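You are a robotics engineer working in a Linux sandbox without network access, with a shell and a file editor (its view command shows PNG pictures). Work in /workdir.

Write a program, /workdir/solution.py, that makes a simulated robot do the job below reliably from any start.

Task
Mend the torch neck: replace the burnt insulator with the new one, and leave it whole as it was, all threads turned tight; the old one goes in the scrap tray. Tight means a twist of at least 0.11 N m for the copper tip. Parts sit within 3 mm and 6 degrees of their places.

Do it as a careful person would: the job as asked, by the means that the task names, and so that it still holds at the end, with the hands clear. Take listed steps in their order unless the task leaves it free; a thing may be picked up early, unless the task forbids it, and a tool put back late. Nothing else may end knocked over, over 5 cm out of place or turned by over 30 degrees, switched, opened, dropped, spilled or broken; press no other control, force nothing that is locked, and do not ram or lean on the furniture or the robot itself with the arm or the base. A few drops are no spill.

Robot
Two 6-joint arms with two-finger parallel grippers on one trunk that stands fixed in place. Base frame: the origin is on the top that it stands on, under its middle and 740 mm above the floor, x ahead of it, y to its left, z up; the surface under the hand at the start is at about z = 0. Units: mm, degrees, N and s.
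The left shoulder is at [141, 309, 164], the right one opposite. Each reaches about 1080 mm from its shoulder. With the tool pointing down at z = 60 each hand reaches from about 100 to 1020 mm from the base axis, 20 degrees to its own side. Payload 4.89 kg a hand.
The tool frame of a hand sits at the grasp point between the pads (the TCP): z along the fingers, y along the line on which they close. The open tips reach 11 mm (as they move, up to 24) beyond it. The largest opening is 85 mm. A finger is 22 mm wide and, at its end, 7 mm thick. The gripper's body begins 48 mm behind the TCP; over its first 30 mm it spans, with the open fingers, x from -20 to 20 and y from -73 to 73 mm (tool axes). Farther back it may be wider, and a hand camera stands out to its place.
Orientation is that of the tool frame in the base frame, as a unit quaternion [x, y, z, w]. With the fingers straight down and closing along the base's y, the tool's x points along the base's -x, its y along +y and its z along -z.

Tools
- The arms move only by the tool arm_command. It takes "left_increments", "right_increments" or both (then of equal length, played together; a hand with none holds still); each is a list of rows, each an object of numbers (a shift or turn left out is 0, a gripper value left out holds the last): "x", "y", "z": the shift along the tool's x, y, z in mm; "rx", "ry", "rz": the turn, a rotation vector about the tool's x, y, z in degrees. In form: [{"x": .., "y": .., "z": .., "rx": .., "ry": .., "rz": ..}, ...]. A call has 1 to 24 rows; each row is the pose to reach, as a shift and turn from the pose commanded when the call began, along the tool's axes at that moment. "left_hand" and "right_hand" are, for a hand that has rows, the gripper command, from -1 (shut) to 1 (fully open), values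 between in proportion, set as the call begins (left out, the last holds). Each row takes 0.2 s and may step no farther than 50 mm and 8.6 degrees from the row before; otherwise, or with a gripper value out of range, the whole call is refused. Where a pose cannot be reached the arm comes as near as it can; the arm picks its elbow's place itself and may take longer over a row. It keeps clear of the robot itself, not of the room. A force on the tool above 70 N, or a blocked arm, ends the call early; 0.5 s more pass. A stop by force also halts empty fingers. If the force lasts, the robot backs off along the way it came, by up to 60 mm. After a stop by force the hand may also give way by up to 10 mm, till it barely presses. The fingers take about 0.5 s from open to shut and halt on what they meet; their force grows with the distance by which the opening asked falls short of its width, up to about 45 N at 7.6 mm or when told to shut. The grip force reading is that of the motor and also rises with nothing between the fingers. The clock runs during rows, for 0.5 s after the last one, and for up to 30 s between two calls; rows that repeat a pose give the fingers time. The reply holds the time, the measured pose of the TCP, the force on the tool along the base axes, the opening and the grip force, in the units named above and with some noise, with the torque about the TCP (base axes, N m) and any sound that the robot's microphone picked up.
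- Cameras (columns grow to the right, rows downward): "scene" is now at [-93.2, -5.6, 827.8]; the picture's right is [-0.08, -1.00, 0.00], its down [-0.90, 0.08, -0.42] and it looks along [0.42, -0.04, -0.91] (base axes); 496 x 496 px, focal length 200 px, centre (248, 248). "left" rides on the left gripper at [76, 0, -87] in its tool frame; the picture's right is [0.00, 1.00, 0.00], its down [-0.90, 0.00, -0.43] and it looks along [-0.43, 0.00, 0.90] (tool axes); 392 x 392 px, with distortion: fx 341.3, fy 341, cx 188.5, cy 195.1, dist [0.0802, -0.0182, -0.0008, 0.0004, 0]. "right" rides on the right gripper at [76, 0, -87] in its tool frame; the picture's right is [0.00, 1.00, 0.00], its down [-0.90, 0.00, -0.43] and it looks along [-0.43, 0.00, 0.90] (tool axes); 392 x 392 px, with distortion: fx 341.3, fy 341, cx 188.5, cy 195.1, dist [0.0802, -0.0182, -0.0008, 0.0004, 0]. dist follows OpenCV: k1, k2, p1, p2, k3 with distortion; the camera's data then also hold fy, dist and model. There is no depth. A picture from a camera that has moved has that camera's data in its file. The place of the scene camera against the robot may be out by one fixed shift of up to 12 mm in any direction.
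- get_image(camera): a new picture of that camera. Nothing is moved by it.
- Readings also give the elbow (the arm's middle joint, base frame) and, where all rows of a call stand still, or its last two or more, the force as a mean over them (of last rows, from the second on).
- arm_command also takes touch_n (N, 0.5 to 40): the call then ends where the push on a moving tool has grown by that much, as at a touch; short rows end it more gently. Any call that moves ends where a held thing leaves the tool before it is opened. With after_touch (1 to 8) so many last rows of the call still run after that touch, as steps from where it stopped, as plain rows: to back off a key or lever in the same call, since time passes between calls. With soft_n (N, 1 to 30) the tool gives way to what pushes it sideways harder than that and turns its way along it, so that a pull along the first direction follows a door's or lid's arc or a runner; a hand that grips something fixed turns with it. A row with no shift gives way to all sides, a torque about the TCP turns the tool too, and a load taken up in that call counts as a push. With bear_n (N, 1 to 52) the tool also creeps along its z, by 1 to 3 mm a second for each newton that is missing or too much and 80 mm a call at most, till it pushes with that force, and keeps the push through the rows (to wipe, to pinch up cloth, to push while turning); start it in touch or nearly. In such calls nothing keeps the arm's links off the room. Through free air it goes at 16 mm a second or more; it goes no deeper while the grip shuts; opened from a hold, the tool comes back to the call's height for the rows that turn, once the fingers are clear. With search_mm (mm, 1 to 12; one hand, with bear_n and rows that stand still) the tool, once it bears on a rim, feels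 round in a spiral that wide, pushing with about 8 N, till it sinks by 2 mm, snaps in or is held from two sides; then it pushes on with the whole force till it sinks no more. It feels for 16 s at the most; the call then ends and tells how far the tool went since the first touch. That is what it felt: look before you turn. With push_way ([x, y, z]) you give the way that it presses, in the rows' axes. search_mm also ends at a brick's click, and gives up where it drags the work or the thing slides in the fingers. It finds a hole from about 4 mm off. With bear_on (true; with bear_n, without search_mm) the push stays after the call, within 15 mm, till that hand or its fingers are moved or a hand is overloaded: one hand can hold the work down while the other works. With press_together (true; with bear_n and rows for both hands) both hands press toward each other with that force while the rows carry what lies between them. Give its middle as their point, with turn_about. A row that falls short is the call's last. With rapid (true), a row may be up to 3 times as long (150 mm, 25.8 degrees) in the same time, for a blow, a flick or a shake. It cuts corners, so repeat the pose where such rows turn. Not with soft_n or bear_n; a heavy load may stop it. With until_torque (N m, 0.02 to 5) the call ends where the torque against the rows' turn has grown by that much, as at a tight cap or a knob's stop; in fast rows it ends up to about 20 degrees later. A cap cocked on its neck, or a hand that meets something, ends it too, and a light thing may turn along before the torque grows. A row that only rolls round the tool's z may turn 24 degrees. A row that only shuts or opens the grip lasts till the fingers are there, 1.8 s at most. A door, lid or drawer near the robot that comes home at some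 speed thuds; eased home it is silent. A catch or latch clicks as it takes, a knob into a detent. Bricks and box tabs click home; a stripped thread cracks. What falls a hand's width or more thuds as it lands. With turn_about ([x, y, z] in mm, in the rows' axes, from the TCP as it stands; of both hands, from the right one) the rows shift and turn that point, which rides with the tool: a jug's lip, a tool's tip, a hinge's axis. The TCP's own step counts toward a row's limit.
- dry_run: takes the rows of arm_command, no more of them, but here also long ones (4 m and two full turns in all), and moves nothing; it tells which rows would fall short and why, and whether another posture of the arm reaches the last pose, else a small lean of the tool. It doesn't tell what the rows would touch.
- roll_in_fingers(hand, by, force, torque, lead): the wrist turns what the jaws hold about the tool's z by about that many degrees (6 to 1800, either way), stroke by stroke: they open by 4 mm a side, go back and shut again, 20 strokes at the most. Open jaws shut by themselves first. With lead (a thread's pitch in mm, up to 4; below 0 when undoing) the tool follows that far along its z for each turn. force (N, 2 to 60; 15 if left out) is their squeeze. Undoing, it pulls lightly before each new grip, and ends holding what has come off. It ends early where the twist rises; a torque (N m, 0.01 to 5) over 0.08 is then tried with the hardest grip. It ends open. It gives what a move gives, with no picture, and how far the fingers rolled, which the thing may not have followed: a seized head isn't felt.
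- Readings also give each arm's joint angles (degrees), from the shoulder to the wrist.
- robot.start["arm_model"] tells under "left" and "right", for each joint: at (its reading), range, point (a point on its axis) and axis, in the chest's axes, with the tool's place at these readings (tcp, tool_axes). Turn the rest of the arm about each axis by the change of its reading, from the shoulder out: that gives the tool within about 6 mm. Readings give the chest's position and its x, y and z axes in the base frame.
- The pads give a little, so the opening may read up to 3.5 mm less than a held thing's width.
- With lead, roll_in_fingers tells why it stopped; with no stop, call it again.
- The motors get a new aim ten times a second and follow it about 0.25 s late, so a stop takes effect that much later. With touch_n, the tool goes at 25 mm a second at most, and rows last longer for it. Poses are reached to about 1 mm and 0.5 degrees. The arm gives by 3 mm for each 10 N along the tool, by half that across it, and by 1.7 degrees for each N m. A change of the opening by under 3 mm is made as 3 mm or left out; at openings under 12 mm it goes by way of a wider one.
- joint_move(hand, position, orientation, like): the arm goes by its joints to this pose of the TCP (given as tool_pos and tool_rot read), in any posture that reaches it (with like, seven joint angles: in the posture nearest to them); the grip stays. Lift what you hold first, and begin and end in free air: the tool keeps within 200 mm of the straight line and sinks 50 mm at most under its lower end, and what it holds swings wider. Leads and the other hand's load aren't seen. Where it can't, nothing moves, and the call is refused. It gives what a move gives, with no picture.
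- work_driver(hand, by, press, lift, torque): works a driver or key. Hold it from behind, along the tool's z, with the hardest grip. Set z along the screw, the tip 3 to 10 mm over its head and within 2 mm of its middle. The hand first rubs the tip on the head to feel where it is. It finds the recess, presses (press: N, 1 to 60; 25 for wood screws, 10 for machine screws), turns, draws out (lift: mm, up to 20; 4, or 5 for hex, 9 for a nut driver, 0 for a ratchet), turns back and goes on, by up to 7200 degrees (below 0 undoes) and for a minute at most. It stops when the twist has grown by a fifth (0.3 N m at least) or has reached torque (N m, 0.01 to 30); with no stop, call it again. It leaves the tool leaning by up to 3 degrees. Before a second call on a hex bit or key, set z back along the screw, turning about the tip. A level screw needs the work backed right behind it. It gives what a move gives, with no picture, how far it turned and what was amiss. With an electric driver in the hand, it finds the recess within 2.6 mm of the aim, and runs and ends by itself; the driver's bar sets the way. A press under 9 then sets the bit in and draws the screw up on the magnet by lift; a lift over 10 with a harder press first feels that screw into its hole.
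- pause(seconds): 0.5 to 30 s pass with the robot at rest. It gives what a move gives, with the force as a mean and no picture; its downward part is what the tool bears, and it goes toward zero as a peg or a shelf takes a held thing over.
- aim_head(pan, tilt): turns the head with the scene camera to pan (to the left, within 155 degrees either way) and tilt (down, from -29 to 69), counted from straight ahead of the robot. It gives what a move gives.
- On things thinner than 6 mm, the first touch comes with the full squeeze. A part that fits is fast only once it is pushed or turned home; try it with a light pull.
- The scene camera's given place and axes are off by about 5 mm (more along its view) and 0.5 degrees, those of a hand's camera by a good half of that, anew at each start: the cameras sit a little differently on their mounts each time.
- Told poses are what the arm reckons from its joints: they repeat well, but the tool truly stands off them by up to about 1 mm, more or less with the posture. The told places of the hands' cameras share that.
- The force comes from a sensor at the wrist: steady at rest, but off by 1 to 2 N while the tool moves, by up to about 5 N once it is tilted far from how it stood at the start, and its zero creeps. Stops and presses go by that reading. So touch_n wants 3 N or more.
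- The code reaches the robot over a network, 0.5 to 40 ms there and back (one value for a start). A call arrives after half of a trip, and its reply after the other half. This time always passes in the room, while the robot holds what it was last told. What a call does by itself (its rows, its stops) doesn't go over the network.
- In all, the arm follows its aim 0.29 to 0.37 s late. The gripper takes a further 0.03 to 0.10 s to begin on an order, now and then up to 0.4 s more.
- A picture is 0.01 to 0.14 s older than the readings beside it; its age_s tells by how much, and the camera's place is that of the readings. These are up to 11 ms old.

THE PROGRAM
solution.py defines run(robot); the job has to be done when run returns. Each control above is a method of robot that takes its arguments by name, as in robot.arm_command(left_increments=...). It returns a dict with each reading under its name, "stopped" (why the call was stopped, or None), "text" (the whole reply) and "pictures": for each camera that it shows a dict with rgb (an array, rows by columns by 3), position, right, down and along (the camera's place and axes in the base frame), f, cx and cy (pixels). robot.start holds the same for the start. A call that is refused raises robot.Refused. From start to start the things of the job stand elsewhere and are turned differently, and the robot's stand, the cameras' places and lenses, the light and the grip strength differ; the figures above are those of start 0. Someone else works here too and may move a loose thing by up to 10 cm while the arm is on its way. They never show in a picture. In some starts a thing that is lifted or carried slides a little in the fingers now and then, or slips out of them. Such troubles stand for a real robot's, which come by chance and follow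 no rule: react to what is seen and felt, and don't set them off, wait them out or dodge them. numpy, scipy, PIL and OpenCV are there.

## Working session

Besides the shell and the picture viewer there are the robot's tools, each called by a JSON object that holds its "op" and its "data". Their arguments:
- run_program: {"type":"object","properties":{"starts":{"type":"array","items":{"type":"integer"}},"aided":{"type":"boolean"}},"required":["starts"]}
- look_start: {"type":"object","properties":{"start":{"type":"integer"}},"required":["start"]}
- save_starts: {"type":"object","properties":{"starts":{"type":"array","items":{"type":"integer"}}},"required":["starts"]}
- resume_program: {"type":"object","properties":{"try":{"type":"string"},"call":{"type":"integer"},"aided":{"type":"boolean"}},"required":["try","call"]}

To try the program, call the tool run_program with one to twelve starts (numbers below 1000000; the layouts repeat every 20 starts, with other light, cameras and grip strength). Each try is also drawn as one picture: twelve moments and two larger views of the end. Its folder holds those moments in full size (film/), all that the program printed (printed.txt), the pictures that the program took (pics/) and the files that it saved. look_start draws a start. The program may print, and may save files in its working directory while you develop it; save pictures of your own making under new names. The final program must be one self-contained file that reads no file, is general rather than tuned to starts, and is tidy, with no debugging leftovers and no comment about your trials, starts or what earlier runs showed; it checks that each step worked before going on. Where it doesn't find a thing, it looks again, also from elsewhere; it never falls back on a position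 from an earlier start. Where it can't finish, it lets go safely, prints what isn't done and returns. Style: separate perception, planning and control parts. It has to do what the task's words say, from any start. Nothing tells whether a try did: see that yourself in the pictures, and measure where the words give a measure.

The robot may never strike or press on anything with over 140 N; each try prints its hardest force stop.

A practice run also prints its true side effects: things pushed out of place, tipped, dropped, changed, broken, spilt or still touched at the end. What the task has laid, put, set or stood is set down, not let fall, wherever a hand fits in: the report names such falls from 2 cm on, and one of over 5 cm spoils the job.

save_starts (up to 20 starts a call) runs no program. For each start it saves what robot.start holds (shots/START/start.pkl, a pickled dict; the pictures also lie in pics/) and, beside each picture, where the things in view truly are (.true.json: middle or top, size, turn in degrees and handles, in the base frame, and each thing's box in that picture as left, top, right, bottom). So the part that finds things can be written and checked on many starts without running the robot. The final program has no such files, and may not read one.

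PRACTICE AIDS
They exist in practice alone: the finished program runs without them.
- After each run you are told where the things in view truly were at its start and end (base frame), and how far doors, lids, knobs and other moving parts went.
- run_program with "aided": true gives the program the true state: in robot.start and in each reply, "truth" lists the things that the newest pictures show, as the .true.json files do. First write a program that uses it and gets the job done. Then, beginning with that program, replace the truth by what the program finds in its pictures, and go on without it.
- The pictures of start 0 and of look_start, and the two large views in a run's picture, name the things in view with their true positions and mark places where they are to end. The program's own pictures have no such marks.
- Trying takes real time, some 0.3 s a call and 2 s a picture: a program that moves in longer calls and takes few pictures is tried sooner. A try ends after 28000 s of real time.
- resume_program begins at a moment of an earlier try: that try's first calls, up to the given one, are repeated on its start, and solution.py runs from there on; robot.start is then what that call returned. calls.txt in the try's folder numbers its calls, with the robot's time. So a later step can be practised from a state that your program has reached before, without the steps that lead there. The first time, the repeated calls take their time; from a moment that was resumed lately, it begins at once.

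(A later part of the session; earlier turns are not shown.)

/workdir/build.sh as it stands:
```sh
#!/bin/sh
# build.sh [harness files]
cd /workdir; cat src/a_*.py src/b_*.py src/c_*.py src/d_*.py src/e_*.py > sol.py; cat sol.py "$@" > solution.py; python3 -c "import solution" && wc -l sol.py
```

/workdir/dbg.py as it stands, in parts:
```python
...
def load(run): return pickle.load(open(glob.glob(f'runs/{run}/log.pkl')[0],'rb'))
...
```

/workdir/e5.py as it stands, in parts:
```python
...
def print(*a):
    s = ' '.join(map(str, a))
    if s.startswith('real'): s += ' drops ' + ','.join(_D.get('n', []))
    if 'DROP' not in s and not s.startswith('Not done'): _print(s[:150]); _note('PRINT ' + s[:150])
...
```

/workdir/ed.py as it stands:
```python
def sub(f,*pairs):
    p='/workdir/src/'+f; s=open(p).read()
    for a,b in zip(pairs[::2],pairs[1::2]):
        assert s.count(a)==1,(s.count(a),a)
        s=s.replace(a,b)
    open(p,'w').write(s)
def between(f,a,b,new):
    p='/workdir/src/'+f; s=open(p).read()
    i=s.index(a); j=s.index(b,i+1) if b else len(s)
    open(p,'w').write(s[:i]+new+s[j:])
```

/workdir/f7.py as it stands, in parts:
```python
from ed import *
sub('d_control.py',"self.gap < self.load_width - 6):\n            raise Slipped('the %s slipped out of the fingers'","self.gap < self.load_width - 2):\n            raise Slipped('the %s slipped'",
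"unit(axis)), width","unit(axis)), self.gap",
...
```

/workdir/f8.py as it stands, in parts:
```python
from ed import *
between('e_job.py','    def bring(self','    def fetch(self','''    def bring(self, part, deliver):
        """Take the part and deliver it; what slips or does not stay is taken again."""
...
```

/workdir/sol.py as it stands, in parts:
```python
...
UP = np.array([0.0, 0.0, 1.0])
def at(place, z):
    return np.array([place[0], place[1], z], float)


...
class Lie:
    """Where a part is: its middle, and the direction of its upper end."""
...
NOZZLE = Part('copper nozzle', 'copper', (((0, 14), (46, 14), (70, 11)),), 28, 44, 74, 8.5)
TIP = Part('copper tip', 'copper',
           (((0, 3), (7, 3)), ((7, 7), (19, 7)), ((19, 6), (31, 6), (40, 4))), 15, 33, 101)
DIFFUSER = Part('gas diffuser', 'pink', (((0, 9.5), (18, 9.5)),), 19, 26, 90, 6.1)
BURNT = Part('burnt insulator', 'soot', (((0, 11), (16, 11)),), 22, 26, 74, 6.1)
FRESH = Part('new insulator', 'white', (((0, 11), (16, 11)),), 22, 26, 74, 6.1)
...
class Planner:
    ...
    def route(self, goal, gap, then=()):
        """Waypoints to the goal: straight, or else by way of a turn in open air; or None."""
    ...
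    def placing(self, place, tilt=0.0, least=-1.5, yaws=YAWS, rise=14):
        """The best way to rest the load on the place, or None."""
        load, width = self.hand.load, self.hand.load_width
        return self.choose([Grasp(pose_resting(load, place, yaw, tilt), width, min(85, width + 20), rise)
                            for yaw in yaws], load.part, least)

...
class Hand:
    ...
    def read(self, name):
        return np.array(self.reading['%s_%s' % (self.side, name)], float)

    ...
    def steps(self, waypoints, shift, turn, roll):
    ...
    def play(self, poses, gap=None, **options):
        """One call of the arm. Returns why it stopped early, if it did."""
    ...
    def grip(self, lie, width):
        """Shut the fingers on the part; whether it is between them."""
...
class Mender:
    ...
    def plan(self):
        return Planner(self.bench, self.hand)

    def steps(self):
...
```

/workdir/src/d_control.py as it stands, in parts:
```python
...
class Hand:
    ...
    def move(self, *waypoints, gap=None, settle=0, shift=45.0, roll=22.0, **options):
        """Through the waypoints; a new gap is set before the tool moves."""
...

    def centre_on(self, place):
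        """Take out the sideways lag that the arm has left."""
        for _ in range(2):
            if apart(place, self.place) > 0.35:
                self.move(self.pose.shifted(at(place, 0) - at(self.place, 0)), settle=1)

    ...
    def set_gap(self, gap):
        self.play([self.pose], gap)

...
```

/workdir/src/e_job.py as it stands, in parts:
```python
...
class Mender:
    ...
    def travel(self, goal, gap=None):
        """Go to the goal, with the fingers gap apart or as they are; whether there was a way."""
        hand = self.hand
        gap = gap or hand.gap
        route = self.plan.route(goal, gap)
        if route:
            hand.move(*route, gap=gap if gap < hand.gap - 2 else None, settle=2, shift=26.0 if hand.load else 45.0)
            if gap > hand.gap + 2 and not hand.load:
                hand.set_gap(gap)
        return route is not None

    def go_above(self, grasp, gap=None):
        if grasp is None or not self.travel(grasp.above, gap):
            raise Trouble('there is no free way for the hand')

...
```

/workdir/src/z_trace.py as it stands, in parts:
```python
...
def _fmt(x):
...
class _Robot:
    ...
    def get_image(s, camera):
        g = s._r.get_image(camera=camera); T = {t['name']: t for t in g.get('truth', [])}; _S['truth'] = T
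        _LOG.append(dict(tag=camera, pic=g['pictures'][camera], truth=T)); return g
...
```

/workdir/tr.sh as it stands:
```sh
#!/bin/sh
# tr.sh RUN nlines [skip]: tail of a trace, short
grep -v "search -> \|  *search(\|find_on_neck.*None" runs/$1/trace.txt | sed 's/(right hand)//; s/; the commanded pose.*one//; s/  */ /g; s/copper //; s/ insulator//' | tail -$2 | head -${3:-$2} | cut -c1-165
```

```bash
cd /workdir && ./tr.sh 039_start25 400 | grep -v "File\|^  *[a-z~^]\|^\[\|^stopped\|!! stopped" | sed -n '1,32p'| cut -c1-150
```

```text
 447.9 bring(nozzle)
 447.9 sight(nozzle)
 451.5 look #0 <[ 700. -266. 250.] y0 t0>
 451.5 find_part(nozzle) -> <nozzle [ 769.6 -266.2 14. ] lying 51 slope 0> err [-0.4 -0.2 -0. ] tilt 90 yaw -38.0
 455.5 look #1 <[ 727.1 -266.2 87.6] y0 t-30>
 459.1 look #2 <[ 716.6 -213.2 143.9] y-45 t-30>
 459.1 find_part(nozzle,([ 769.6 -266.2 14. ],130)) -> <nozzle [ 770.6 -266.6 13. ] lying 51 slope -1> err [ 0.6 -0.6 -1. ] tilt 90 yaw -38.0
 459.1 sight -> <nozzle [ 770.6 -266.6 13. ] lying 51 slope -1> 
 459.1 stand_up(<nozzle [ 770.6 -266.6 13. ] lying 51 slope -1>)
 459.1 take(<nozzle [ 770.6 -266.6 13. ] lying 51 slope -1>,G<[ 762.8 -276. 26.6] y51 t-42> w28 g37)
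 467.5 feel_down(26.64,5) -> False at [ 762.4 -277.8 27.8] F [1.8 0.7 0.9] Tz 0.03 gap 37.3 gf 0
 470.7 grip(<nozzle [ 770.6 -266.6 13. ] lying 51 slope -1>,28) -> True at [ 762.6 -276.1 27.6] F [1.2 0.3 0.9] Tz 0.10 gap 27.3 gf 47
 470.7 take -> True 
 470.7 roomy_placing([ 770.6 -266.6 13. ]) -> G<[499.2 1.3 28.7] y-30 t-42> w27 g47 cpu 9.7
 470.7 set_down(G<[499.2 1.3 28.7] y-30 t-42> w27 g47)
 489.8 feel_down(-21.25) -> True at [499.7 0.9 27.8] F [-0.9 -0.7 -1.4] Tz 0.09 gap 26.7 gf 47
 492.3 sight(nozzle)
 496.9 look #3 <[510.6 -5.5 99.1] y-30 t0>
 500.1 look #4 <[510.6 -5.5 99.1] y75 t0>
 500.1 find_part(nozzle,([510.6 -5.5 14.1],130)) -> <nozzle [509.5 -4.6 12.3] lying -29 slope -0> err [-0.5 0.4 -1.7] tilt 90 yaw -120.0
 500.1 sight -> <nozzle [509.5 -4.6 12.3] lying -29 slope -0> 
 500.1 stand_up(<nozzle [509.5 -4.6 12.3] lying -29 slope -0>)
 500.1 take(<nozzle [509.5 -4.6 14. ] lying -29 slope 0>,G<[515.9 -8.3 30.4] y151 t-35> w28 g48)
 507.4 feel_down(30.45,5) -> False at [515.9 -9.3 30. ] F [2.3 1.2 1.7] Tz 0.15 gap 48.3 gf 0
 509.7 grip(<nozzle [509.5 -4.6 14. ] lying -29 slope 0>,28) -> True at [516. -8.3 30. ] F [2.5 0.9 2.1] Tz 0.12 gap 26.7 gf 47
 509.7 take -> True 
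 509.7 free_placing([509.5 -4.6 12.3],55) -> G<[494. -5. 42.6] y180 t55> w27 g47 
 509.7 set_down(G<[494. -5. 42.6] y180 t55> w27 g47)
 518.4 feel_down(-7.41) -> True at [494.4 -5.5 45.7] F [ 0.7 0.2 -1. ] Tz -0.03 gap 26.7 gf 47
 521.0 sight(nozzle)
 525.1 look #5 <[510.4 -5.5 116. ] y180 t0>
 525.1 find_by_bore(<nozzle [510.4 -5.5 35. ] up>,10) -> <nozzle [513.5 -5.1 35. ] up> err [-0.5 -0.1 0. ] tilt 0 yaw -75.0
```

```bash
cd /workdir && ./tr.sh 039_start25 400 | grep -v "File\|^  *[a-z~^]\|^\[\|^stopped\|!! stopped" | sed -n '33,75p'| cut -c1-150
```

```text
 525.1 sight -> <nozzle [513.5 -5.1 35. ] up> 
 525.1 take(<nozzle [513.5 -5.1 35. ] up>,G<[513.5 -5.1 44. ] y180 t0> w28 g48)
 531.6 feel_down(44.00,5) -> False at [513.9 -6.2 44.2] F [ 0.5 -0.2 -0.2] Tz -0.03 gap 46.4 gf 0
 533.7 look #6 <[513.7 -3.8 44. ] y180 t0>
 533.7 find_by_bore(<nozzle [513.5 -5.1 35. ] up>,5) -> <nozzle [513.1 -4.9 35. ] up> err [-0.9 0.1 0. ] tilt 0 yaw -75.0
 533.7 find_again(<nozzle [513.5 -5.1 35. ] up>) -> <nozzle [513.1 -4.9 35. ] up> err [-0.9 0.1 0. ] tilt 0 yaw -75.0
 535.5 grip(<nozzle [513.5 -5.1 35. ] up>,28) -> True at [513.9 -5.3 44.3] F [ 0.8 0. -0.3] Tz -0.03 gap 26.7 gf 46
 535.5 take -> True 
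 535.5 push_on(nozzle)
 541.0 TROUBLE the nozzle slipped
 543.8 hands_clear()
 543.8 free_placing([304.9 144.3 243.8],0.00) -> G<[299.9 39.9 90.8] y180 t0> w21 g41 
 543.8 set_down(G<[299.9 39.9 90.8] y180 t0> w21 g41)
 551.8 feel_down(40.84) -> True at [299.5 40.2 90.5] F [ 0.4 -0.1 0. ] Tz -0.02 gap 20.8 gf 47
 557.6 sight(nozzle)
 563.0 look #7 <[299.6 40.1 116. ] y180 t0>
 563.0 find_part(nozzle,([299.6 40.1 35. ],130)) -> <nozzle [287.8 25.5 14. ] lying -172 slope 0> err [-0.2 -0.5 -0. ] tilt 90 yaw -82.0
 566.8 look #8 <[287.8 25.5 99. ] y180 t0>
 570.0 look #9 <[287.8 25.5 99. ] y75 t0>
 570.0 find_part(nozzle,([287.8 25.5 14. ],130)) -> <nozzle [287.8 25.8 12.2] lying -172 slope 2> err [-0.2 -0.2 -1.8] tilt 90 yaw -82.0
 570.0 sight -> <nozzle [287.8 25.8 12.2] lying -172 slope 2> 
 570.0 stand_up(<nozzle [287.8 25.8 12.2] lying -172 slope 2>)
 570.0 take(<nozzle [287.8 25.8 14. ] lying -172 slope 0>,G<[280.5 24.8 30.4] y8 t-35> w28 g48)
 577.1 feel_down(30.45,5) -> False at [280.5 23.8 30.3] F [ 0.5 -0.1 -0.7] Tz -0.01 gap 48.1 gf 0
 579.2 grip(<nozzle [287.8 25.8 14. ] lying -172 slope 0>,28) -> True at [280.5 24.6 30.5] F [ 0.1 -0.1 -0.9] Tz 0.00 gap 27.3 gf 48
 579.2 take -> True 
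 579.2 free_placing([287.8 25.8 12.2],55) -> G<[299.3 16.7 42.4] y-30 t55> w27 g47 
 579.2 set_down(G<[299.3 16.7 42.4] y-30 t55> w27 g47)
 587.0 feel_down(-7.57) -> True at [299.5 17. 43.3] F [3.1 1.9 4.6] Tz 0.30 gap 27.3 gf 46
 589.5 sight(nozzle)
 593.7 look #10 <[285.2 25.2 116. ] y-30 t0>
 593.7 find_by_bore(<nozzle [285.2 25.2 35. ] up>,10) -> <nozzle [284.4 25.2 35. ] up> err [-0.6 0.2 0. ] tilt 0 yaw -132.0
 593.7 sight -> <nozzle [284.4 25.2 35. ] up> 
 593.7 take(<nozzle [284.4 25.2 35. ] up>,G<[284.4 25.2 44. ] y-30 t0> w28 g48)
 600.2 feel_down(44.00,5) -> False at [284.6 24.3 43.8] F [0.5 0. 0.1] Tz -0.01 gap 47.5 gf 0
 601.3 look #11 <[284.2 26.1 44. ] y-30 t0>
 601.3 find_by_bore(<nozzle [284.4 25.2 35. ] up>,5) -> <nozzle [284.4 25. 35. ] up> err [-0.6 -0. 0. ] tilt 0 yaw -132.0
 601.3 find_again(<nozzle [284.4 25.2 35. ] up>) -> <nozzle [284.4 25. 35. ] up> err [-0.6 -0. 0. ] tilt 0 yaw -132.0
 603.1 grip(<nozzle [284.4 25.2 35. ] up>,28) -> True at [284.5 25.1 43.6] F [ 0.2 -0.9 0. ] Tz -0.01 gap 27.3 gf 46
 603.1 take -> True 
 603.1 push_on(nozzle)
 613.2 feel_down(111.60,5) -> True at [305. 145.3 137.1] F [ 1.1 1.3 -4.3] Tz -0.02 gap 27.3 gf 47
 616.6 !! the right tool went since the first touch: [0.3, 0.5, -6.9] | stopped in row 2 : it sank and bears again, or is held from two sides <[305.1 
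```

```bash
cd /workdir && grep -A4 " 535.5 " runs/039_start25/calls.txt; cat > src/x_replay.py <<'E'
def _main(robot):
    s = list(_pk.load(open('/workdir/resume.pkl', 'rb')).values())[0]
    P = {p.name: p for p in (FRESH, DIFFUSER, BURNT, NOZZLE, TIP)}
    m = Mender(robot); b = m.bench; h = _S['hand'] = m.right
    for k in ('neck', 'stand', 'tray', 'rack', 'leaflet'): setattr(b, k, s['bench'][k])
    b.lies = {P[n]: Lie(P[n], c, a) for n, (c, a) in s['bench']['lies'].items()}
    h.grip(Lie(NOZZLE, np.array([513.5, -5.1, 35.]), UP), 28)
    way = m.plan.placing(at(b.neck, 141), least=-10); route = m.plan.route(way.above, h.gap)
    print([_fmt(p) for p in route]); poses = h.steps(route, 26, 8, 22); h.load = None
    for k in range(0, len(poses), 2):
        st = h.play(poses[k:k + 2]); robot.get_image(camera='right'); t = _S['truth'].get('copper nozzle')
        print(h.place, h.gap, h.read('force'), t and (np.array(t['centre']) - h.place, t['tilt']), st and st[:60])
E
./build.sh src/z_trace.py src/x_replay.py
```

```text
381 535.5 s arm_command
382 535.8 s dry_run
383 536.1 s dry_run
384 541.0 s arm_command
385 543.8 s arm_command
1618 sol.py
```

{"op": "resume_program", "data": {"try": "039_start25", "call": 381, "aided": true}}

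```text
start 25: the program ran to its end; ended at 533 s after 1 calls; force stops 0; side effects: none; picture: runs/040_start25/film.png
truly, at the start (base frame, mm): new insulator middle [230.0, 75.0, 8.0], turned -44.0 degrees; copper nozzle middle [305.0, 145.0, 109.0], turned -90.0 degrees; neck scrap top [360.0, -103.0, 4.0], turned -103.0 degrees; leaflet middle [569.0, 406.0, 133.0], turned -106.0 degrees; ball valve lever middle [526.0, -299.0, 48.0], turned to 0.0 degrees (shut 90.0, open 0.0); ball valve middle [520.0, -285.0, 22.0], turned -65.0 degrees; scrap tray middle [360.0, -103.0, 14.0], turned -103.0 degrees
truly, at the end (base frame, mm): new insulator middle [305.0, 145.0, 82.0], turned -44.0 degrees; gas diffuser middle [305.0, 145.0, 99.0], turned 82.0 degrees; copper tip middle [305.0, 145.0, 121.0], turned -17.0 degrees; copper nozzle middle [513.0, -10.0, 14.0], turned -119.0 degrees; neck scrap top [360.0, -103.0, 4.0], turned -103.0 degrees; scrap tray middle [360.0, -103.0, 14.0], turned -103.0 degrees; ball valve middle [520.0, -285.0, 22.0], turned -65.0 degrees; leaflet middle [569.0, 406.0, 133.0], turned -106.0 degrees
truly, parts that move: ball valve lever turns from 90 (shut) to 0 (open) degrees: 0 at the start, 0 to 0 on the way, 0 at the end
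CRASH turn Lie(load.part, self.carry(load.centre), self.rotation.apply(load.axis))
               ^^^^^^^^^
AttributeError: 'NoneType' object has no attribute 'part'

real 1 sim 533
```

```bash
cd /workdir && sed -i 's/\[513.5, -5.1, 35.\]/[299.7, 40.1, 35.]/' src/x_replay.py && ./build.sh src/z_trace.py src/x_replay.py
```

```text
1618 sol.py
```

{"op": "resume_program", "data": {"try": "027_start25", "call": 252, "aided": true}}

```text
start 25: the program ran to its end; ended at 391 s after 17 calls; force stops 0; side effects: neck nozzle is still touched; picture: runs/041_start25/film.png
truly, at the start (base frame, mm): new insulator middle [230.0, 75.0, 8.0], turned -44.0 degrees; copper nozzle middle [305.0, 145.0, 109.0], turned -90.0 degrees; neck scrap top [360.0, -103.0, 4.0], turned -103.0 degrees; leaflet middle [569.0, 406.0, 133.0], turned -106.0 degrees; ball valve lever middle [526.0, -299.0, 48.0], turned to 0.0 degrees (shut 90.0, open 0.0); ball valve middle [520.0, -285.0, 22.0], turned -65.0 degrees; scrap tray middle [360.0, -103.0, 14.0], turned -103.0 degrees
truly, at the end (base frame, mm): copper nozzle middle [304.0, 130.0, 148.0], turned -95.0 degrees; neck scrap top [360.0, -103.0, 4.0], turned -103.0 degrees; scrap tray middle [360.0, -103.0, 14.0], turned -103.0 degrees; leaflet middle [569.0, 406.0, 133.0], turned -106.0 degrees
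truly, parts that move: ball valve lever turns from 90 (shut) to 0 (open) degrees: 0 at the start, 0 to 0 on the way, 0 at the end
['<[299.5  39.8  92.5] y91 t0>', '<[299.5  39.8  92.5] y91 t0>', '<[300.2  54.8  92.5] y91 t0>', '<[301.   69.8 116.5] y91 t0>', '<[302.4  99.7 188.5] y90 t0>', '<[303.2 114.7 200.5] y90 t0>', '<[304.6 144.7 200.5] y90 t0>', '<[304.6 144.7 200.5] y90 t0>', '<[304.6 144.7 199.6] y90 t0>']
[299.   40.1  91.6] 21.6 [ 0.8 -0.4 -0.6] (array([  0. ,  -0.1, -53.6]), 0) None
[300.2  55.2  91.7] 21.6 [ 0.8  0.1 -0.4] (array([ -0.2,  -0.2, -54.7]), 0) None
[301.2  70.3 115.7] 21.6 [ 0.6 -0.1 -1.6] (array([ -0.2,  -0.3, -53.7]), 0) None
[302.1  90.4 164.6] 21.6 [ 0.6 -0.1 -1.8] (array([ -0.1,  -0.4, -54.6]), 0) None
[303.8 115.2 200.2] 21.6 [ 0.4  0.  -2.1] (array([  0.2,  -0.2, -54.2]), 0) None
[305.1 144.3 201.2] 21.3 [-0.1 -3.1  1.7] (array([ -1.1, -14.3, -52.2]), 26) None
[304.9 145.1 200.7] 21.3 [ 0.8 -2.8  1.3] (array([ -0.9, -15.1, -52.7]), 27) None
real 21 sim 391
```

```bash
cd /workdir && cat > f9.py <<'E'
from ed import *
between('e_job.py',"        route = self.plan.route(goal, gap)\n        if route:","    def go_above","""        route = self.plan.route(goal, gap)
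        if route and hand.load:
            hand.carry_along(route)
        elif route:
            hand.move(*route, gap=gap if gap < hand.gap - 2 else None, settle=2)
            if gap > hand.gap + 2:
                hand.set_gap(gap)
        return route is not None

""")
sub('d_control.py',"    def centre_on(self, place):",'''    def carry_along(self, route):
        """Go gently, one stretch to a call, so that the grip is checked at each bend."""
        for waypoint in route[1:-2]:
            self.move(waypoint, shift=26.0)
        self.move(route[-1], shift=26.0, settle=2)

    def centre_on(self, place):''')
E
python3 f9.py; ./build.sh src/z_trace.py src/x_drop.py
```

```text
1626 sol.py
```

{"op": "run_program", "data": {"starts": [20,21,22,24,25,26,10,11,12,13], "aided": true}}

```text
start 20: the program ran to its end; ended at 2092 s after 1556 calls; force stops 0; side effects: none; picture: runs/042_start20/film.png
truly, at the start (base frame, mm): new insulator middle [251.0, 43.0, 8.0], turned -107.0 degrees; copper nozzle middle [155.0, 145.0, 109.0], turned -90.0 degrees; neck scrap top [172.0, -90.0, 4.0], turned 168.0 degrees; leaflet middle [507.0, 315.0, 133.0], turned -92.0 degrees; scrap tray middle [172.0, -90.0, 14.0], turned 168.0 degrees
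truly, at the end (base frame, mm): new insulator middle [251.0, 43.0, 8.0], turned -107.0 degrees; copper tip middle [266.0, 236.0, 8.0], turned 163.0 degrees; copper nozzle middle [150.0, 41.0, 35.0], turned -120.0 degrees; burnt insulator middle [155.0, 145.0, 82.0], turned -90.0 degrees; neck scrap top [172.0, -90.0, 4.0], turned 168.0 degrees; ball valve lever middle [376.0, -299.0, 48.0], turned to 0.0 degrees (shut 90.0, open 0.0); scrap tray middle [172.0, -90.0, 14.0], turned 168.0 degrees; ball valve middle [370.0, -285.0, 22.0], turned -65.0 degrees
truly, parts that move: ball valve lever turns from 90 (shut) to 0 (open) degrees: 0 at the start, 0 to 0 on the way, 0 at the end
Trying again, since the gas diffuser was not found within reach.
The left hand gives up, since the gas diffuser was not found within reach.
Trying again, since the gas diffuser was not found within reach.
The left hand gives up, since the gas diffuser was not found within reach.
Stopped at taking off the diffuser: the gas diffuser was not found within reach.
real 2446 sim 2092 drops nozzle,tip,diffuser

start 21: the program ran to its end; ended at 884 s after 709 calls; force stops 0; side effects: none; picture: runs/042_start21/film.png
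truly, at the start (base frame, mm): new insulator middle [206.0, -66.0, 8.0], turned -64.0 degrees; copper nozzle middle [205.0, 45.0, 109.0], turned -90.0 degrees; neck scrap top [237.0, -216.0, 4.0], turned 91.0 degrees; leaflet middle [510.0, 147.0, 133.0], turned -99.0 degrees; ball valve lever middle [426.0, -399.0, 48.0], turned to 0.0 degrees (shut 90.0, open 0.0); ball valve middle [420.0, -385.0, 22.0], turned -65.0 degrees; scrap tray middle [237.0, -216.0, 14.0], turned 91.0 degrees
truly, at the end (base frame, mm): copper tip middle [205.0, 45.0, 121.0], turned 47.0 degrees; copper nozzle middle [205.0, 45.0, 109.0], turned 166.0 degrees; burnt insulator middle [236.0, -217.0, 12.0], turned -90.0 degrees; neck scrap top [237.0, -216.0, 4.0], turned 91.0 degrees; scrap tray middle [237.0, -216.0, 14.0], turned 91.0 degrees; leaflet middle [510.0, 147.0, 133.0], turned -99.0 degrees; ball valve lever middle [426.0, -399.0, 48.0], turned to 0.0 degrees (shut 90.0, open 0.0); ball valve middle [420.0, -385.0, 22.0], turned -65.0 degrees
truly, parts that move: ball valve lever turns from 90 (shut) to 0 (open) degrees: 0 at the start, 0 to 0 on the way, 0 at the end
The neck is mended and the burnt insulator lies in the scrap tray.
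real 1347 sim 884 drops nozzle,tip,diffuser,diffuser,tip,nozzle

start 22: the program ran to its end; ended at 588 s after 460 calls; force stops 0; side effects: none; picture: runs/042_start22/film.png
truly, at the start (base frame, mm): copper nozzle middle [255.0, 95.0, 109.0], turned -90.0 degrees; neck scrap top [190.0, -78.0, 4.0], turned 9.0 degrees; leaflet middle [509.0, 390.0, 133.0], turned -99.0 degrees; ball valve lever middle [476.0, -349.0, 48.0], turned to 0.0 degrees (shut 90.0, open 0.0); ball valve middle [470.0, -335.0, 22.0], turned -65.0 degrees
truly, at the end (base frame, mm): copper tip middle [255.0, 95.0, 121.0], turned 179.0 degrees; copper nozzle middle [255.0, 95.0, 109.0], turned 38.0 degrees; burnt insulator middle [189.0, -77.0, 12.0], turned -69.0 degrees; neck scrap top [190.0, -78.0, 4.0], turned 9.0 degrees; scrap tray middle [190.0, -78.0, 14.0], turned 9.0 degrees; ball valve lever middle [476.0, -349.0, 48.0], turned to 0.0 degrees (shut 90.0, open 0.0); ball valve middle [470.0, -335.0, 22.0], turned -65.0 degrees
truly, parts that move: ball valve lever turns from 90 (shut) to 0 (open) degrees: 0 at the start, 0 to 0 on the way, 0 at the end
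The neck is mended and the burnt insulator lies in the scrap tray.
real 924 sim 588 drops nozzle,diffuser,burnt

start 24: the program ran to its end; ended at 556 s after 397 calls; force stops 0; side effects: neck nozzle on the floor; picture: runs/042_start24/film.png
truly, at the start (base frame, mm): copper nozzle middle [305.0, 45.0, 109.0], turned -90.0 degrees; neck scrap top [401.0, -109.0, 4.0], turned -100.0 degrees; leaflet middle [551.0, 282.0, 133.0], turned -72.0 degrees; ball valve lever middle [526.0, -399.0, 48.0], turned to 0.0 degrees (shut 90.0, open 0.0); ball valve middle [520.0, -385.0, 22.0], turned -65.0 degrees; scrap tray middle [401.0, -109.0, 14.0], turned -100.0 degrees
truly, at the end (base frame, mm): new insulator middle [305.0, 45.0, 82.0], turned 22.0 degrees; gas diffuser middle [305.0, 45.0, 99.0], turned -91.0 degrees; copper tip middle [305.0, 45.0, 121.0], turned -102.0 degrees; copper nozzle middle [-209.0, -290.0, -726.0], turned -54.0 degrees; burnt insulator middle [401.0, -107.0, 12.0], turned -90.0 degrees; neck scrap top [401.0, -109.0, 4.0], turned -100.0 degrees; scrap tray middle [401.0, -109.0, 14.0], turned -100.0 degrees; ball valve lever middle [526.0, -399.0, 48.0], turned to 0.0 degrees (shut 90.0, open 0.0)
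truly, parts that move: ball valve lever turns from 90 (shut) to 0 (open) degrees: 0 at the start, 0 to 0 on the way, 0 at the end
Trying again, since the right arm was held up: it fell short.
Trying again, since the right arm was held up: it fell short.
Stopped at pushing the nozzle on: the right arm was held up: it fell short.
real 805 sim 556 drops nozzle,tip,nozzle

start 25: the program ran to its end; ended at 564 s after 427 calls; force stops 0; side effects: none; picture: runs/042_start25/film.png
truly, at the start (base frame, mm): new insulator middle [230.0, 75.0, 8.0], turned -44.0 degrees; copper nozzle middle [305.0, 145.0, 109.0], turned -90.0 degrees; neck scrap top [360.0, -103.0, 4.0], turned -103.0 degrees; leaflet middle [569.0, 406.0, 133.0], turned -106.0 degrees; ball valve lever middle [526.0, -299.0, 48.0], turned to 0.0 degrees (shut 90.0, open 0.0); ball valve middle [520.0, -285.0, 22.0], turned -65.0 degrees; scrap tray middle [360.0, -103.0, 14.0], turned -103.0 degrees
truly, at the end (base frame, mm): copper nozzle middle [305.0, 145.0, 109.0], turned -104.0 degrees; burnt insulator middle [359.0, -103.0, 12.0], turned -136.0 degrees; neck scrap top [360.0, -103.0, 4.0], turned -103.0 degrees; scrap tray middle [360.0, -103.0, 14.0], turned -103.0 degrees; ball valve lever middle [526.0, -299.0, 48.0], turned to 0.0 degrees (shut 90.0, open 0.0); ball valve middle [520.0, -285.0, 22.0], turned -65.0 degrees
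truly, parts that move: ball valve lever turns from 90 (shut) to 0 (open) degrees: 0 at the start, 0 to 0 on the way, 0 at the end
Trying again, since the copper nozzle slipped.
The neck is mended and the burnt insulator lies in the scrap tray.
real 887 sim 564 drops diffuser,new

start 26: the program ran to its end; ended at 544 s after 420 calls; force stops 0; side effects: none; picture: runs/042_start26/film.png
truly, at the start (base frame, mm): copper nozzle middle [305.0, 95.0, 109.0], turned -90.0 degrees; neck scrap top [381.0, -56.0, 4.0], turned 37.0 degrees; leaflet middle [528.0, 324.0, 133.0], turned -82.0 degrees; scrap tray middle [381.0, -56.0, 14.0], turned 37.0 degrees; ball valve lever middle [526.0, -349.0, 48.0], turned to 0.0 degrees (shut 90.0, open 0.0); ball valve middle [520.0, -335.0, 22.0], turned -65.0 degrees
truly, at the end (base frame, mm): copper nozzle middle [305.0, 95.0, 109.0], turned -90.0 degrees; burnt insulator middle [380.0, -57.0, 12.0], turned -123.0 degrees; neck scrap top [381.0, -56.0, 4.0], turned 37.0 degrees; scrap tray middle [381.0, -56.0, 14.0], turned 37.0 degrees; ball valve middle [520.0, -335.0, 22.0], turned -65.0 degrees
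truly, parts that move: ball valve lever turns from 90 (shut) to 0 (open) degrees: 0 at the start, 0 to 0 on the way, 0 at the end
The neck is mended and the burnt insulator lies in the scrap tray.
real 834 sim 544 drops tip,diffuser,burnt,nozzle

start 10: the program ran to its end; ended at 909 s after 755 calls; force stops 1, the hardest at 71 N; side effects: none; picture: runs/042_start10/film.png
truly, at the start (base frame, mm): copper nozzle middle [305.0, 45.0, 109.0], turned -90.0 degrees; neck scrap top [376.0, -127.0, 4.0], turned 126.0 degrees; leaflet middle [582.0, 298.0, 133.0], turned -77.0 degrees; ball valve lever middle [526.0, -399.0, 48.0], turned to 0.0 degrees (shut 90.0, open 0.0); ball valve middle [520.0, -385.0, 22.0], turned -65.0 degrees; scrap tray middle [376.0, -127.0, 14.0], turned 126.0 degrees
truly, at the end (base frame, mm): copper tip middle [407.0, 21.0, 8.0], turned -45.0 degrees; copper nozzle middle [210.0, 70.0, 35.0], turned -150.0 degrees; burnt insulator middle [376.0, -130.0, 12.0], turned -90.0 degrees; neck scrap top [376.0, -127.0, 4.0], turned 126.0 degrees; scrap tray middle [376.0, -127.0, 14.0], turned 126.0 degrees
truly, parts that move: ball valve lever turns from 90 (shut) to 0 (open) degrees: 0 at the start, 0 to 0 on the way, 0 at the end
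Trying again, since the right arm was held up: it fell short.
Trying again, since the right arm was held up: stopped in row 3 (right hand): the force on the tool passed its limit at 71 N (the readings are from af
The left hand gives up, since the copper tip could not be picked up.
Trying again, since the copper tip slipped.
Stopped at screwing the tip in tight: the copper tip was not found within reach.
real 1349 sim 909 drops diffuser,tip

start 11: the program ran to its end; ended at 502 s after 349 calls; force stops 0; side effects: none; picture: runs/042_start11/film.png
truly, at the start (base frame, mm): new insulator middle [252.0, 12.0, 8.0], turned -52.0 degrees; copper nozzle middle [155.0, 95.0, 109.0], turned -90.0 degrees; neck scrap top [172.0, -95.0, 4.0], turned 93.0 degrees; leaflet middle [416.0, 356.0, 133.0], turned -76.0 degrees
truly, at the end (base frame, mm): new insulator middle [155.0, 95.0, 82.0], turned -53.0 degrees; gas diffuser middle [154.0, 95.0, 99.0], turned -91.0 degrees; copper nozzle middle [255.0, 160.0, 35.0], turned -92.0 degrees; burnt insulator middle [171.0, -96.0, 12.0], turned 13.0 degrees; neck scrap top [172.0, -95.0, 4.0], turned 93.0 degrees; scrap tray middle [172.0, -95.0, 14.0], turned 93.0 degrees; ball valve lever middle [376.0, -348.0, 48.0], turned to 0.0 degrees (shut 90.0, open 0.0); ball valve middle [370.0, -335.0, 22.0], turned -65.0 degrees
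truly, parts that move: ball valve lever turns from 90 (shut) to 0 (open) degrees: 0 at the start, 0 to 0 on the way, 0 at the end
Trying again, since the right arm was held up: it fell short.
Trying again, since the right arm was held up: it fell short.
Stopped at pushing the nozzle on: the right arm was held up: it fell short.
The hand could not be raised: the right arm was held up: it fell short.
real 772 sim 502 drops burnt,tip,nozzle

start 12: the program ran to its end; ended at 484 s after 342 calls; force stops 0; side effects: none; picture: runs/042_start12/film.png
truly, at the start (base frame, mm): copper nozzle middle [255.0, 45.0, 109.0], turned -90.0 degrees; neck scrap top [329.0, -92.0, 4.0], turned -42.0 degrees; leaflet middle [600.0, 236.0, 133.0], turned -94.0 degrees; ball valve lever middle [476.0, -399.0, 48.0], turned to 0.0 degrees (shut 90.0, open 0.0); ball valve middle [470.0, -385.0, 22.0], turned -65.0 degrees; scrap tray middle [329.0, -92.0, 14.0], turned -42.0 degrees
truly, at the end (base frame, mm): copper tip middle [255.0, 45.0, 121.0], turned -47.0 degrees; copper nozzle middle [255.0, 45.0, 109.0], turned -91.0 degrees; burnt insulator middle [329.0, -94.0, 12.0], turned -76.0 degrees; neck scrap top [329.0, -92.0, 4.0], turned -42.0 degrees; scrap tray middle [329.0, -92.0, 14.0], turned -42.0 degrees; ball valve lever middle [476.0, -399.0, 48.0], turned to 0.0 degrees (shut 90.0, open 0.0); ball valve middle [470.0, -385.0, 22.0], turned -65.0 degrees
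truly, parts that move: ball valve lever turns from 90 (shut) to 0 (open) degrees: 0 at the start, 0 to 0 on the way, 0 at the end
The neck is mended and the burnt insulator lies in the scrap tray.
real 761 sim 484 drops burnt,nozzle

start 13: the program ran to its end; ended at 762 s after 594 calls; force stops 1, the hardest at 75 N; side effects: none; picture: runs/042_start13/film.png
truly, at the start (base frame, mm): new insulator middle [160.0, 57.0, 8.0], turned -85.0 degrees; copper nozzle middle [305.0, 145.0, 109.0], turned -90.0 degrees; neck scrap top [335.0, -96.0, 4.0], turned 78.0 degrees; leaflet middle [562.0, 268.0, 133.0], turned -76.0 degrees; scrap tray middle [335.0, -96.0, 14.0], turned 78.0 degrees
truly, at the end (base frame, mm): new insulator middle [305.0, 145.0, 82.0], turned -85.0 degrees; gas diffuser middle [305.0, 145.0, 99.0], turned 44.0 degrees; copper tip middle [305.0, 145.0, 121.0], turned 160.0 degrees; copper nozzle middle [207.0, 116.0, 35.0], turned -96.0 degrees; burnt insulator middle [333.0, -98.0, 12.0], turned -101.0 degrees; neck scrap top [335.0, -96.0, 4.0], turned 78.0 degrees; scrap tray middle [335.0, -96.0, 14.0], turned 78.0 degrees; ball valve lever middle [526.0, -299.0, 48.0], turned to 0.0 degrees (shut 90.0, open 0.0); ball valve middle [520.0, -285.0, 22.0], turned -65.0 degrees
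truly, parts that move: ball valve lever turns from 90 (shut) to 0 (open) degrees: 0 at the start, 0 to 0 on the way, 0 at the end
Trying again, since the right arm was held up: stopped in row 2 (right hand): the force on the tool passed its limit at 75 N (the readings are from af
Trying again, since the gas diffuser slipped.
Trying again, since the right arm was held up: it fell short.
Trying again, since the right arm was held up: it fell short.
Stopped at pushing the nozzle on: the right arm was held up: it fell short.
The hand could not be raised: the right arm was held up: it fell short.
real 1157 sim 762 drops nozzle,diffuser,diffuser,tip,nozzle
```

```bash
cd /workdir && ls && ls runs | tail -20 && wc -l src/*.py
```

```text
aided1.py
build.sh
c1.py
data.py
dbg.py
e1.py
e2.py
e3.py
e4.py
e5.py
e6.py
e7.py
e8.py
ed.py
ev.py
f1.py
f2.py
f3.py
f4.py
f5.py
f6.py
f7.py
f8.py
f9.py
geo.py
lib0.py
m1.py
mk.sh
mkres.py
mont.py
my
pics
resume.pkl
runs
shots
show.py
sol.py
sol_v1.py
sol_v2.py
solution.py
src
start0
t1.py
t10.py
t2.py
t3.py
t4.py
t5.py
t6.py
t7.py
t8.py
t9.py
tr.sh
where.py
032_start21
033_start21
034_start25
035_start25
036_start25
037_start25
038_start25
039_start25
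040_start25
041_start25
042_start10
042_start11
042_start12
042_start13
042_start20
042_start21
042_start22
042_start24
042_start25
042_start26
  228 src/a_shapes.py
  369 src/b_perception.py
  309 src/c_planning.py
  199 src/d_control.py
  521 src/e_job.py
   12 src/x_cmd.py
   26 src/x_drop.py
    9 src/x_dry.py
   18 src/x_map.py
   12 src/x_replay.py
   14 src/x_resume.py
   20 src/x_tight.py
   14 src/y_exp.py
   73 src/z_trace.py
 1824 total
```

```bash
cd /workdir && cat src/d_control.py
```

```text
# =============================================================================
# Control
# =============================================================================

class Hand:
    """One arm, moved by absolute poses. load is the held part, in the tool frame."""

    def __init__(self, robot, side):
        self.robot, self.side, self.base = robot, side, ARM_BASE[side]
        self.reading = robot.start
        self.load, self.load_width = None, 0.0
        self.mount_error = np.zeros(6)
        self.take_measured_pose()

    def read(self, name):
        return np.array(self.reading['%s_%s' % (self.side, name)], float)

    @property
    def place(self):
        return self.read('tool_pos')

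    @property
    def rotation(self):
        return Rotation.from_quat(self.read('tool_rot'))

    @property
    def gap(self):
        return float(self.read('finger_gap'))

    @property
    def twist(self):
        """The torque, in N m, with which the held part resists being screwed in."""
        return float(self.read('wrist_torque')[2])

    @property
    def unwound_yaw(self):
        """The yaw at which the last joint is in the middle of its range."""
        return float(self.read('joint angles')[0]) * self.handedness

    @property
    def handedness(self):
        """The arms are mirror images of each other."""
        return 1 if self.side == 'right' else -1

    def take_measured_pose(self):
        """Count the next rows from where the tool is."""
        _, closing, ahead = self.rotation.as_matrix().T
        about = self.unwound_yaw - self.read('joint angles')[-1] * self.handedness
        yaw = about + (bearing(closing) - 90 - about + 180) % 360 - 180
        tilt = np.degrees(np.arctan2(-ahead @ heading(yaw), -ahead[2]))
        self.pose = Pose(self.place, yaw, tilt if abs(tilt) > 2 else 0.0)
        self.commanded = self.rotation

    def rows(self, poses):
        """The poses as increments; the rotation vectors run on without a jump past half a turn."""
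        back, rows, turn = self.commanded.inv(), [], np.zeros(3)
        for pose in poses:
            short = (back * pose.rotation).as_rotvec(degrees=True)
            other = short * (1 - 360 / max(np.linalg.norm(short), 1e-9))
            turn = min(short, other, key=lambda vector: np.linalg.norm(vector - turn))
            values = np.append(back.apply(pose.place - self.pose.place), turn)
            rows.append(dict(zip(('x', 'y', 'z', 'rx', 'ry', 'rz'), map(float, values))))
        return rows

    def steps(self, waypoints, shift, turn, roll):
        poses, last = [], self.pose
        for pose in waypoints:
            way = np.linalg.norm(pose.place - last.place)
            swing = np.hypot(pose.yaw - last.yaw, pose.tilt - last.tilt)
            only_rolls = way < 0.005 * swing and pose.tilt == last.tilt == 0
            count = max(1, int(np.ceil(max(way / shift, swing / (roll if only_rolls else turn)) - 1e-6)))
            poses += [last.towards(pose, (k + 1) / count) for k in range(count)]
            last = pose
        return poses

    def can_reach(self, waypoints):
        poses = self.steps(waypoints, 400, 60, 60)
        rows = self.rows([poses[k] for k in np.unique(np.linspace(0, len(poses) - 1, 24).round().astype(int))])
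        try:
            return self.robot.dry_run(**{self.side + '_increments': rows})['text'].startswith('every row is in reach')
        except self.robot.Refused:
            return False

    def play(self, poses, gap=None, **options):
        """One call of the arm. Returns why it stopped early, if it did."""
        if gap is not None:
            options[self.side + '_hand'] = float(np.clip(gap / 42.5 - 1, -1, 1))
        try:
            self.reading = self.robot.arm_command(**{self.side + '_increments': self.rows(poses)}, **options)
        except self.robot.Refused as refusal:
            raise Trouble('a move was refused: %s' % refusal) from refusal
        stopped = self.reading['stopped']
        short = np.linalg.norm(self.place - poses[-1].place) > 10
        if "on the row's line" in (stopped or ''):
            self.pose = self.pose.at_height(self.place[2])
        elif stopped or 'bear_n' in options:
            self.take_measured_pose()
        else:
            self.pose, self.commanded = poses[-1], poses[-1].rotation
        lost = 'left the tool' in (stopped or '')
        if self.load and (lost or self.gap < self.load_width - 2):
            raise Slipped('the %s slipped' % self.load.part.name)
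        if (stopped or short) and not (lost or options.keys() & {'touch_n', 'until_torque', 'bear_n'}):
            raise Trouble('the %s arm was held up: %s' % (self.side, stopped or 'it fell short'))
        return stopped

    def move(self, *waypoints, gap=None, settle=0, shift=45.0, roll=22.0, **options):
        """Through the waypoints; a new gap is set before the tool moves."""
        poses = self.steps(waypoints, shift, 8.0, roll)
        if gap is not None or abs(poses[0].yaw - self.pose.yaw) > 8:
            poses.insert(0, self.pose)
        poses += poses[-1:] * settle
        for first in range(0, len(poses), 24):
            stopped = self.play(poses[first:first + 24], None if first else gap, **options)
            if stopped:
                return stopped
        return None

    def carry_along(self, route):
        """Go gently, one stretch to a call, so that the grip is checked at each bend."""
        for waypoint in route[1:-2]:
            self.move(waypoint, shift=26.0)
        self.move(route[-1], shift=26.0, settle=2)

    def centre_on(self, place):
        """Take out the sideways lag that the arm has left."""
        for _ in range(2):
            if apart(place, self.place) > 0.35:
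                self.move(self.pose.shifted(at(place, 0) - at(self.place, 0)), settle=1)

    def feel_down(self, z, force=4):
        """Lower the tool to z; whether it touched something on the way."""
        return bool(self.move(self.pose.at_height(z), shift=5.0, settle=1, touch_n=force))

    def feel_for_hole(self):
        self.play([self.pose] * 2, bear_n=6, search_mm=4)

    def holds_fast(self):
        """Whether the gripped part resists a pull; one that does not is left raised."""
        return bool(self.move(self.pose.shifted(UP * 8), shift=2.0, settle=1, touch_n=4))

    def resists_tug(self):
        """Whether the gripped part resists a tug that is too light to undo a snap fit."""
        level = self.pose
        self.move(level, settle=1)
        before = self.read('force')[2]
        self.move(level.shifted(UP * 1.5), settle=2)
        pull = before - self.read('force')[2]
        self.move(level)
        return pull > 1.8

    def set_gap(self, gap):
        self.play([self.pose], gap)

    def grip(self, lie, width):
        """Shut the fingers on the part; whether it is between them."""
        self.set_gap(0)
        if not width - 3.5 < self.gap < width + 2:
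            return False
        back = self.rotation.inv()
        centre, axis = back.apply(lie.centre - self.place), back.apply(lie.axis)
        axis = axis * [1, 0, 1] if abs(axis[1]) < 0.7 else axis * [0, 1, 0]
        self.load, self.load_width = Lie(lie.part, centre * [1, 0, 1], unit(axis)), self.gap
        return True

    def check_hold(self, part):
        """After a slip: rise, and count the part as hanging by its end if the fingers have caught it again."""
        self.load = None
        self.move(self.pose.shifted(UP * 45), settle=2, touch_n=10)
        if self.gap > 4:
            down = self.rotation.inv().apply(-UP)
            centre = UP * finger_reach(self.gap) + down * (part.length / 2 - 3)
            self.load, self.load_width = Lie(part, centre, -down), self.gap

    def load_lie(self):
        """Where the held part is in the room."""
        centre, axis = self.rotation.apply([self.load.centre, self.load.axis])
        return Lie(self.load.part, self.place + centre, axis)

    def let_go(self, spare=20):
        self.load = None
        self.set_gap(min(85, self.load_width + spare))

    def look(self):
        """A view from the hand's camera, without what the fingers and their load hide."""
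        view = View(self.robot.get_image(camera=self.side)['pictures'][self.side], self.mount_error)
        hidden = finger_shape(self.gap) + (self.load.shape() if self.load else [])
        view.valid = view.free_of([self.rotation.apply(piece) + self.place for piece in hidden])
        return view

    def stow(self):
        """Swing the arm up and out to its own side, clear of the work and of the head's view."""
        start, out = self.pose, at(self.pose.place - self.base, 0)
        self.move(*(Pose(self.base + heading(np.interp(share, (0, 1), (bearing(out), -100 * self.handedness)))
                         * np.interp(share, (0, 0.3), (np.linalg.norm(out), 460))
                         + UP * np.interp(share, (0, 0.2), (start.place[2], 540)),
                         np.interp(share, (0, 1), (start.yaw, -60 * self.handedness)))
                    for share in np.linspace(0.2, 1, 5)), shift=49.0)
```

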